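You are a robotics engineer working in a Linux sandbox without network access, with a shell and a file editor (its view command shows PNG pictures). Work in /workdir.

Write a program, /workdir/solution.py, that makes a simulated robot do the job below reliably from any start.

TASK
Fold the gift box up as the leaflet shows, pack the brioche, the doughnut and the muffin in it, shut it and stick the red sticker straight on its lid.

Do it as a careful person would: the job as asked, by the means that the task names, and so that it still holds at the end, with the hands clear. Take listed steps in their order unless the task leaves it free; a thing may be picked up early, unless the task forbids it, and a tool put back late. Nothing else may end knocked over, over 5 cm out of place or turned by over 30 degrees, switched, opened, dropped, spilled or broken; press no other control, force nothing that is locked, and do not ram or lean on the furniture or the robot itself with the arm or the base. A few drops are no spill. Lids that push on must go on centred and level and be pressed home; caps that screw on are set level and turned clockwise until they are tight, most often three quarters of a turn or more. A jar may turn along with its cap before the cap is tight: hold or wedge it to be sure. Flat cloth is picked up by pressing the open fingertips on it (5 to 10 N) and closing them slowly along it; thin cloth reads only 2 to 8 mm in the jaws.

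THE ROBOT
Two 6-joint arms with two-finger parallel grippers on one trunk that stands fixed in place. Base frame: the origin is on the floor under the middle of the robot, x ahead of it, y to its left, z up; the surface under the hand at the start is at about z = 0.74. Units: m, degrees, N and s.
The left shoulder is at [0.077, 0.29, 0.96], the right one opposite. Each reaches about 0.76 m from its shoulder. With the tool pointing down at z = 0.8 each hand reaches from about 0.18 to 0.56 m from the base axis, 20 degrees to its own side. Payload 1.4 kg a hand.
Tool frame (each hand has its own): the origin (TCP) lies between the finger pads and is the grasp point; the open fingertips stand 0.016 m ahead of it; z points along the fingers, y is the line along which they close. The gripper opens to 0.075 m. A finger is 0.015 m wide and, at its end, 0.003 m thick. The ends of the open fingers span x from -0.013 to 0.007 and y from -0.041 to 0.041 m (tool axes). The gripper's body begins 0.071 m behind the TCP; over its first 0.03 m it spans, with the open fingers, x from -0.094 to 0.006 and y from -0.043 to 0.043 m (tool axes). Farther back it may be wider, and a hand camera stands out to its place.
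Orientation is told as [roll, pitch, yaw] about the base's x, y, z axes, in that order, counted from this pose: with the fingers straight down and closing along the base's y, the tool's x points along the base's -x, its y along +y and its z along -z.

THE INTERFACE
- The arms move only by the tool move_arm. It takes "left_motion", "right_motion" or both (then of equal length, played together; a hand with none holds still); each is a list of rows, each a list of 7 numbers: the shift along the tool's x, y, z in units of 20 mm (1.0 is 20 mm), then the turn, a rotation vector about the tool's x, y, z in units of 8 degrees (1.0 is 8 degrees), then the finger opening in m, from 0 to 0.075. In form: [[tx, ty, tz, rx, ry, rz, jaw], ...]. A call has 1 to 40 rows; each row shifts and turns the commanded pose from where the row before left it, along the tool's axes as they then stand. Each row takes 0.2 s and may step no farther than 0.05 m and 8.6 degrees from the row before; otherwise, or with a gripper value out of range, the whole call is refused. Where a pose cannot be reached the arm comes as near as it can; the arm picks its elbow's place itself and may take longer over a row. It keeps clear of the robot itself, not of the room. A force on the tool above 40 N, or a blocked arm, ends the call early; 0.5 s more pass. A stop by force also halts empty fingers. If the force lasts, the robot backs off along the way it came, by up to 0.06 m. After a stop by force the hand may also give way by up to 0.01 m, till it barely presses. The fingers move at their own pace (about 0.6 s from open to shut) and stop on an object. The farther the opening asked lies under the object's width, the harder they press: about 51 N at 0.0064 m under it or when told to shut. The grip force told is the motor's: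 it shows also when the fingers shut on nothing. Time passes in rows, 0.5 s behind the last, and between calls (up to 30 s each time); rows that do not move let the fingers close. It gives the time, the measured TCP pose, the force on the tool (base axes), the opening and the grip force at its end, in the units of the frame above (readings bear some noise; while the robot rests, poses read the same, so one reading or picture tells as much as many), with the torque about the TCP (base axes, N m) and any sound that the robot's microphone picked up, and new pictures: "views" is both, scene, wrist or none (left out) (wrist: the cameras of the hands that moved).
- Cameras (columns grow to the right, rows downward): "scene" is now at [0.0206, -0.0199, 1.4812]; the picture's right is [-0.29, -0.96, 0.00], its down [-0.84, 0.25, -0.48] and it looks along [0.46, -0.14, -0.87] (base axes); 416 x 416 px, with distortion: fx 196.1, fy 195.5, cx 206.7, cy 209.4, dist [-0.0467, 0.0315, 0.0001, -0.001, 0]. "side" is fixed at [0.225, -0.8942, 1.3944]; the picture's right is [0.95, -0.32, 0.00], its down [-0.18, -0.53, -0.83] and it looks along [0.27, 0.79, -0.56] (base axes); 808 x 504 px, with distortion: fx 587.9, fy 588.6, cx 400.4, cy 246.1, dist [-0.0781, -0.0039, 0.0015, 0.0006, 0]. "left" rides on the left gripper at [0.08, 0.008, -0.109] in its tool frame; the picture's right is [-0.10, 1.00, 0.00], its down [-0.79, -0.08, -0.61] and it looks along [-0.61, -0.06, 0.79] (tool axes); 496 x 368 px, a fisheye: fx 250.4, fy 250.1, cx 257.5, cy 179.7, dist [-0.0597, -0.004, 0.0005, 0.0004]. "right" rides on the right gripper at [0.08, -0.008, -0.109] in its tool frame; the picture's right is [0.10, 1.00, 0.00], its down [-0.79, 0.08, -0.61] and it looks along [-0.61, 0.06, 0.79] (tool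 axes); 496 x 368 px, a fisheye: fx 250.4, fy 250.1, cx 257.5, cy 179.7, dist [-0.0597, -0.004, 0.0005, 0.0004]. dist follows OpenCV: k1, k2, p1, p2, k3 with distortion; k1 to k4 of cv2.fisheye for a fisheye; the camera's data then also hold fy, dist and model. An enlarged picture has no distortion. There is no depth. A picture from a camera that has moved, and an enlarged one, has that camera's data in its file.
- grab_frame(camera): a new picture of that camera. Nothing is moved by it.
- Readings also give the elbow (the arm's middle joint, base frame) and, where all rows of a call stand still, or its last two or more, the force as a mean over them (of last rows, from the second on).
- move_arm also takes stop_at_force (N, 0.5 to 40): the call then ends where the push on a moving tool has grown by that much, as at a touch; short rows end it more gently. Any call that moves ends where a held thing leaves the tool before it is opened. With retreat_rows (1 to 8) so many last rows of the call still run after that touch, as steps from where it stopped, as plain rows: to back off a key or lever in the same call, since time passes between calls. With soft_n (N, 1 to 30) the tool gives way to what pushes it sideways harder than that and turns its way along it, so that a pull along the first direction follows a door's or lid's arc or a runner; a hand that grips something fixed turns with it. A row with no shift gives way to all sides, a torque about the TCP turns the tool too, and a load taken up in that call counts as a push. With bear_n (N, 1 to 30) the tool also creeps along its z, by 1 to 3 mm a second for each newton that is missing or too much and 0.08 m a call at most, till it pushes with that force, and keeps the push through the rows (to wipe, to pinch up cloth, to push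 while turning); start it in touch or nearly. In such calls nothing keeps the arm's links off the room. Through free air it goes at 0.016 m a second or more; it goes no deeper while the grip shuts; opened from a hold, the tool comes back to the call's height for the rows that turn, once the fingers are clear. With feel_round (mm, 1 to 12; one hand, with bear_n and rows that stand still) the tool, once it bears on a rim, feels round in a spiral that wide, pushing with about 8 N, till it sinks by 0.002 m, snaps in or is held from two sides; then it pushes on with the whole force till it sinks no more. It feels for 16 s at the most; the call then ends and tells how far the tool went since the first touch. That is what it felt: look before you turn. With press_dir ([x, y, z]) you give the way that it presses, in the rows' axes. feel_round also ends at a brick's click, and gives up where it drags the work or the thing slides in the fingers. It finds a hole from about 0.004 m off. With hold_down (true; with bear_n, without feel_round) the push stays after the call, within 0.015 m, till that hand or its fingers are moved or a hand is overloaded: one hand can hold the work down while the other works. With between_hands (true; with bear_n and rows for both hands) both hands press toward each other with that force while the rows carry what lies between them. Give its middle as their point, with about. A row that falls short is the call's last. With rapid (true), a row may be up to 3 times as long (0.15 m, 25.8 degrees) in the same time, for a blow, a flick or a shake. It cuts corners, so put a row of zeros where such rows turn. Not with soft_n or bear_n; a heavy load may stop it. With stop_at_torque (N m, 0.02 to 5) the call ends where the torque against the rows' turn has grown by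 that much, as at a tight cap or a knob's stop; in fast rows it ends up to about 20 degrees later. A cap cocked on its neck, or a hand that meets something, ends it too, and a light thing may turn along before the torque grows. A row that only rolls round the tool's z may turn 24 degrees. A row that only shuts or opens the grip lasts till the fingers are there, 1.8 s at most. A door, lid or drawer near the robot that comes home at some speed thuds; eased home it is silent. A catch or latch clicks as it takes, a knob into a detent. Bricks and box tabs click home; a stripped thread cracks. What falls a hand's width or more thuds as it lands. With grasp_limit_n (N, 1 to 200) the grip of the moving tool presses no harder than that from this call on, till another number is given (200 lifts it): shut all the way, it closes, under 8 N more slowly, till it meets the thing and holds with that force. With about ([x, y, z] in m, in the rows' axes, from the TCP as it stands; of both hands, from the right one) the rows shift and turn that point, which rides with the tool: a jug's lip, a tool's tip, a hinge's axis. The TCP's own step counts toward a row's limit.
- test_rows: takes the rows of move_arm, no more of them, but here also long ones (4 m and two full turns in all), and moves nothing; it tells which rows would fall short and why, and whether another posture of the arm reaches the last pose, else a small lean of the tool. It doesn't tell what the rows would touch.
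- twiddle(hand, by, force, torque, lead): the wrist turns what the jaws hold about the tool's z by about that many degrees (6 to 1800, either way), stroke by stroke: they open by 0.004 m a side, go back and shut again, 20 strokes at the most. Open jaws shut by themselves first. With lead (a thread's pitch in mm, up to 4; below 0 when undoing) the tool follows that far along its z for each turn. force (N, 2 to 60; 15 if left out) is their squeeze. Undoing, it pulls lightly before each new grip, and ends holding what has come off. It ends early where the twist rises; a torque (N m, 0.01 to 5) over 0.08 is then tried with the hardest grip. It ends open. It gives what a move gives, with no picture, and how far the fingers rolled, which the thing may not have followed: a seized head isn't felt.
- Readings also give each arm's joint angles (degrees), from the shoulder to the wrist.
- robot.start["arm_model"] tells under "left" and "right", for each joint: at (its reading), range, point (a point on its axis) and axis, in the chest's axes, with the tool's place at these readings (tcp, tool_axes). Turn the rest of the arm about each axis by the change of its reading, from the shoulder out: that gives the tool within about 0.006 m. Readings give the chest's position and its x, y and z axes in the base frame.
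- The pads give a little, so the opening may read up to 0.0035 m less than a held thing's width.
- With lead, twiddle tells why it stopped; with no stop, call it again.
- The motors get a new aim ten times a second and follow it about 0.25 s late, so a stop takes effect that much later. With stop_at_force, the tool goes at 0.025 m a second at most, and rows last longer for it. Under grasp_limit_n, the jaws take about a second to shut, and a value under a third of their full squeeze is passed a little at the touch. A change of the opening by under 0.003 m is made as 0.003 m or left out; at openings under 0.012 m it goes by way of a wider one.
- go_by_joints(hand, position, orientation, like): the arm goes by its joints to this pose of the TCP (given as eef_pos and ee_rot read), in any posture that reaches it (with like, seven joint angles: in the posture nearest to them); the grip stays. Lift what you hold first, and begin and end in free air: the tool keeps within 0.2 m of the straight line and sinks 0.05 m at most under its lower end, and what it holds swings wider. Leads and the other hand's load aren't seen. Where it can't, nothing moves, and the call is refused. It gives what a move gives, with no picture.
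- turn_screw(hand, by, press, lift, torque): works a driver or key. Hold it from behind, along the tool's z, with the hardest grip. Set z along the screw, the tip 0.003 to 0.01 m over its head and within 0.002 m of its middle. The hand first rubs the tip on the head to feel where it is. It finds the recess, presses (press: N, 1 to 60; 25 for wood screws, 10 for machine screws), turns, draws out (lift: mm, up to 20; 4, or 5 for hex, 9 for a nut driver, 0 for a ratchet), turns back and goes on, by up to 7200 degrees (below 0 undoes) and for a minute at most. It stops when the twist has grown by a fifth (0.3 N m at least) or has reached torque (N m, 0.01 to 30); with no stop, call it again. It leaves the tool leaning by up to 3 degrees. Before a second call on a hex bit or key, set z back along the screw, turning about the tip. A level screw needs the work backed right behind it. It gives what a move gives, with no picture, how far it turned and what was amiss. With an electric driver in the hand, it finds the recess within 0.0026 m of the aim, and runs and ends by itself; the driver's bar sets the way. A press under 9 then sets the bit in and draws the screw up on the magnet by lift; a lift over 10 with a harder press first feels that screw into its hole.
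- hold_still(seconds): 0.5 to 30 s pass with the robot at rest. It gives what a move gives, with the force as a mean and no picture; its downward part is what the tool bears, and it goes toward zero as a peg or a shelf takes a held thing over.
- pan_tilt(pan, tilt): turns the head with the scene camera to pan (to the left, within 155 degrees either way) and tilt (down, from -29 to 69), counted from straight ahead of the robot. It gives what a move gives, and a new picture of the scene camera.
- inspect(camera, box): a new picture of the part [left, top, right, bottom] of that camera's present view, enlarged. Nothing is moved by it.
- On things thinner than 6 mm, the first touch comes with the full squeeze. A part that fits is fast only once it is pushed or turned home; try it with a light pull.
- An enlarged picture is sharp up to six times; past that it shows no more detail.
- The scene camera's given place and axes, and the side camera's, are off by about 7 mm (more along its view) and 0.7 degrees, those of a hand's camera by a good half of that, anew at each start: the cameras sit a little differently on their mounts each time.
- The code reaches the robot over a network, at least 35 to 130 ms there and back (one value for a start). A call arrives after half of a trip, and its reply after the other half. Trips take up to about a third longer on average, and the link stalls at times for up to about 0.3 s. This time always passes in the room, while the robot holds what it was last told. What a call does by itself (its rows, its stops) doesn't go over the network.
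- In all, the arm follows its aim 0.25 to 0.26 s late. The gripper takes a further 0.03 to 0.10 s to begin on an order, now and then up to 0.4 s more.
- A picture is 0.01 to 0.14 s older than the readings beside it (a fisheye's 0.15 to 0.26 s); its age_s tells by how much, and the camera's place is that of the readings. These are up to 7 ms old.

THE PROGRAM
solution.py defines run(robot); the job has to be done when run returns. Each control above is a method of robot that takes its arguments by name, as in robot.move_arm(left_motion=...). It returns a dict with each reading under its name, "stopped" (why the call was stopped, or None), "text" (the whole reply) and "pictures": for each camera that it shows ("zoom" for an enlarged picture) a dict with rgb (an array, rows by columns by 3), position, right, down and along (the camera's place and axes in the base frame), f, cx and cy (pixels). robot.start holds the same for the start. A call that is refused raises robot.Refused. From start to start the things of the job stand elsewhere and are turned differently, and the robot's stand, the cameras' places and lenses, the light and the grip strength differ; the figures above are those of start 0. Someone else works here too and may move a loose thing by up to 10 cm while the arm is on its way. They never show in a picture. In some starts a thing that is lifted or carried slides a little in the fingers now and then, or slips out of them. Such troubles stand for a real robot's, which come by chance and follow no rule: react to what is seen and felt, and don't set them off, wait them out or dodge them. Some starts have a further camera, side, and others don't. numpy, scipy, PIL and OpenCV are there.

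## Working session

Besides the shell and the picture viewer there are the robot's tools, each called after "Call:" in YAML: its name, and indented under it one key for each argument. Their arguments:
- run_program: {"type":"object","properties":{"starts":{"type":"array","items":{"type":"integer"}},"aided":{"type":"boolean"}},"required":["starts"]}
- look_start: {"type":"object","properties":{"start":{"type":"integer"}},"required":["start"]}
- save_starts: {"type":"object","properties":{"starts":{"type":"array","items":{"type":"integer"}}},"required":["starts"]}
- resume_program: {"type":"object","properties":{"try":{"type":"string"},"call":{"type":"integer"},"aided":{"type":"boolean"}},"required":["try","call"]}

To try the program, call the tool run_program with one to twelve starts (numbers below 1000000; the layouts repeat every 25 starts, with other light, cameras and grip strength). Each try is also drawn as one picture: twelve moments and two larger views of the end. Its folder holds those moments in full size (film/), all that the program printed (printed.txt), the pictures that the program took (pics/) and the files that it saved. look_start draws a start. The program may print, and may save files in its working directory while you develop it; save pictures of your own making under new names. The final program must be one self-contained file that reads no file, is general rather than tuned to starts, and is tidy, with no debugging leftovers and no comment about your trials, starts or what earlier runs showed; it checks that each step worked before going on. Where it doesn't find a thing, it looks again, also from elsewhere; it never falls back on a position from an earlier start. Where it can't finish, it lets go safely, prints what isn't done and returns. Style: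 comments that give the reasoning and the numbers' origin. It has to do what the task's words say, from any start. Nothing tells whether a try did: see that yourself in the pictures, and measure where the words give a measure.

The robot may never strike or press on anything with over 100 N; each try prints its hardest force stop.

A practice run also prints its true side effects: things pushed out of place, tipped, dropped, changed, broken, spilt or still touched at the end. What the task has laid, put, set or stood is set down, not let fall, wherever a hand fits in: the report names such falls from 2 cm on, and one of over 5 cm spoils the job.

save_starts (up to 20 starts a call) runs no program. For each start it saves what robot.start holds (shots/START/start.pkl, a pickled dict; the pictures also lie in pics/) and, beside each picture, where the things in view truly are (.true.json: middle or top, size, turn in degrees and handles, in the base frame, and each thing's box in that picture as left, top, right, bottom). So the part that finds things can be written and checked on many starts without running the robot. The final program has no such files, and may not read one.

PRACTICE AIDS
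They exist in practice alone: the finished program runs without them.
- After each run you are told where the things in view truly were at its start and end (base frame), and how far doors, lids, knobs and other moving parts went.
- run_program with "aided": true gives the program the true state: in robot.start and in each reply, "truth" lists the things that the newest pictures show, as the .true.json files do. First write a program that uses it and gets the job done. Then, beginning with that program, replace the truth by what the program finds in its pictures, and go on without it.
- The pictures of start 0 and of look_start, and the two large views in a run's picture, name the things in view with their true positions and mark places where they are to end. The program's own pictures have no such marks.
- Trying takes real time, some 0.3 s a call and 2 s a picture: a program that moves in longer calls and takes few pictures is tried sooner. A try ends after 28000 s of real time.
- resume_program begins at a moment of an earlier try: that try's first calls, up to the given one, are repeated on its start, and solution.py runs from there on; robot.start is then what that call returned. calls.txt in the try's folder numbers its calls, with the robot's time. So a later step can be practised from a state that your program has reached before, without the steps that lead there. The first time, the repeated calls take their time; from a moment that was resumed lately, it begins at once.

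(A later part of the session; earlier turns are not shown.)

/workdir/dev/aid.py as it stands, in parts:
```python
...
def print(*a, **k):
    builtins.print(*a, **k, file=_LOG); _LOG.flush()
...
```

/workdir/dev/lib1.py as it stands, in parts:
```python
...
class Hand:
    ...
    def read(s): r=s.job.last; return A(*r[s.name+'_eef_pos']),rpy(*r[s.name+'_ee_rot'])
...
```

View /workdir/dev/m.png

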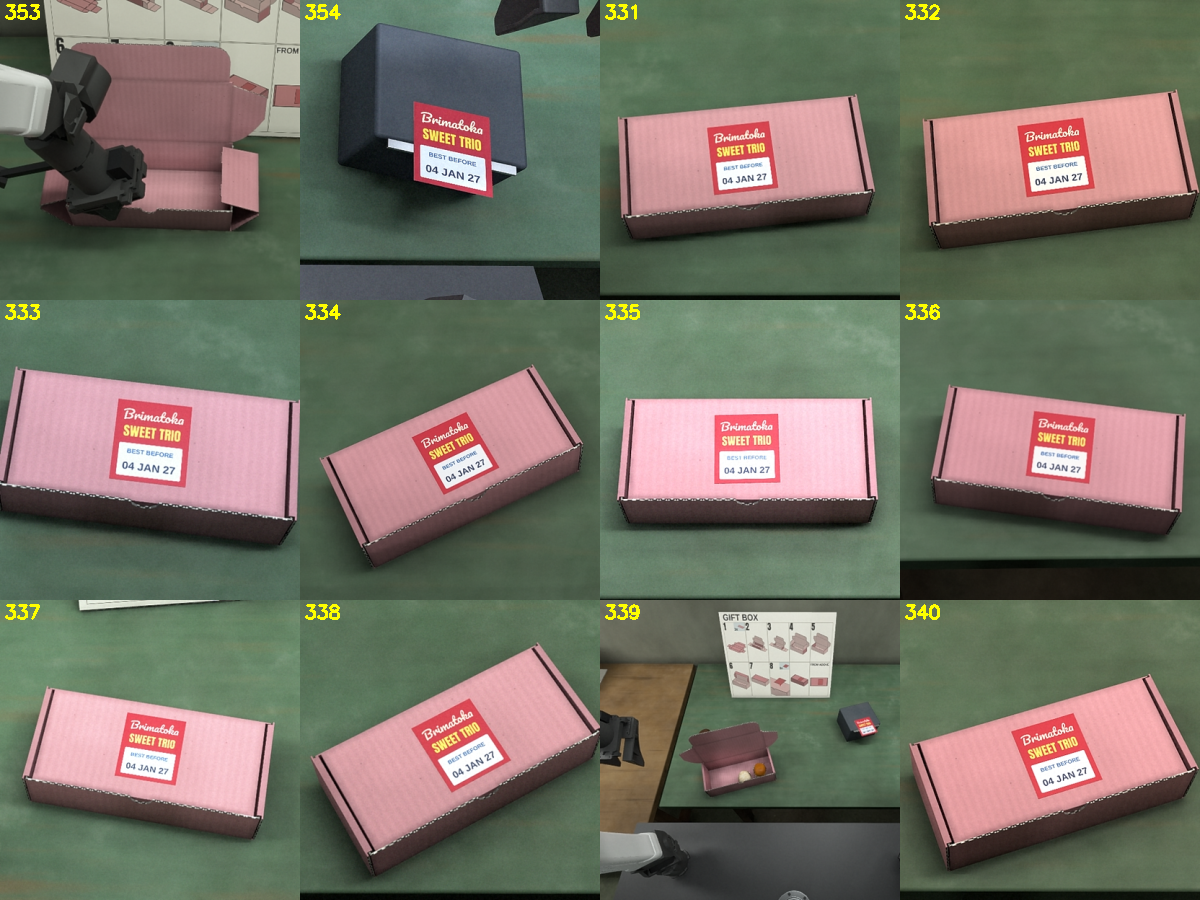

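```bash
cd /workdir; cmp solution.py /tmp/solution_099.py && echo "identical to run 099"; wc -l solution.py; python3 -c "import ast,sys; ast.parse(open('/workdir/solution.py').read()); print('parses')"; grep -n -E "^(import|from) " solution.py; echo "--- file access / truth:"; grep -n -E "open\(|np\.load|pickle|imwrite|imread|truth|\.save\(" solution.py | head; echo "--- trial talk:"; grep -n -i -E "\b(trial|trials|run [0-9]+|start [0-9]+|earlier run|practice|debug|TODO)\b" solution.py | head
```

```text
identical to run 099
2565 solution.py
parses
1:import re
2:from contextlib import suppress
3:from itertools import product
4:from operator import itemgetter
6:import cv2
7:import numpy as np
8:from scipy.optimize import least_squares
9:from scipy.spatial import cKDTree
10:from scipy.spatial.transform import Rotation
--- file access / truth:
763:    """One arm. It makes up for the soft joints and for the gap between reading and truth."""
--- trial talk:
131:    def miss(trial):
132:        place, axes, _ = forward(side, trial)
522:    def score(trial):
523:        edges = Edges(view, trial, balls, 0.008, CARRIED[name])
530:        return lever @ (here - (inside + outside) / 2 - 0.15) - abs(trial.angles[name] - box.angles[name]) / 15
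```

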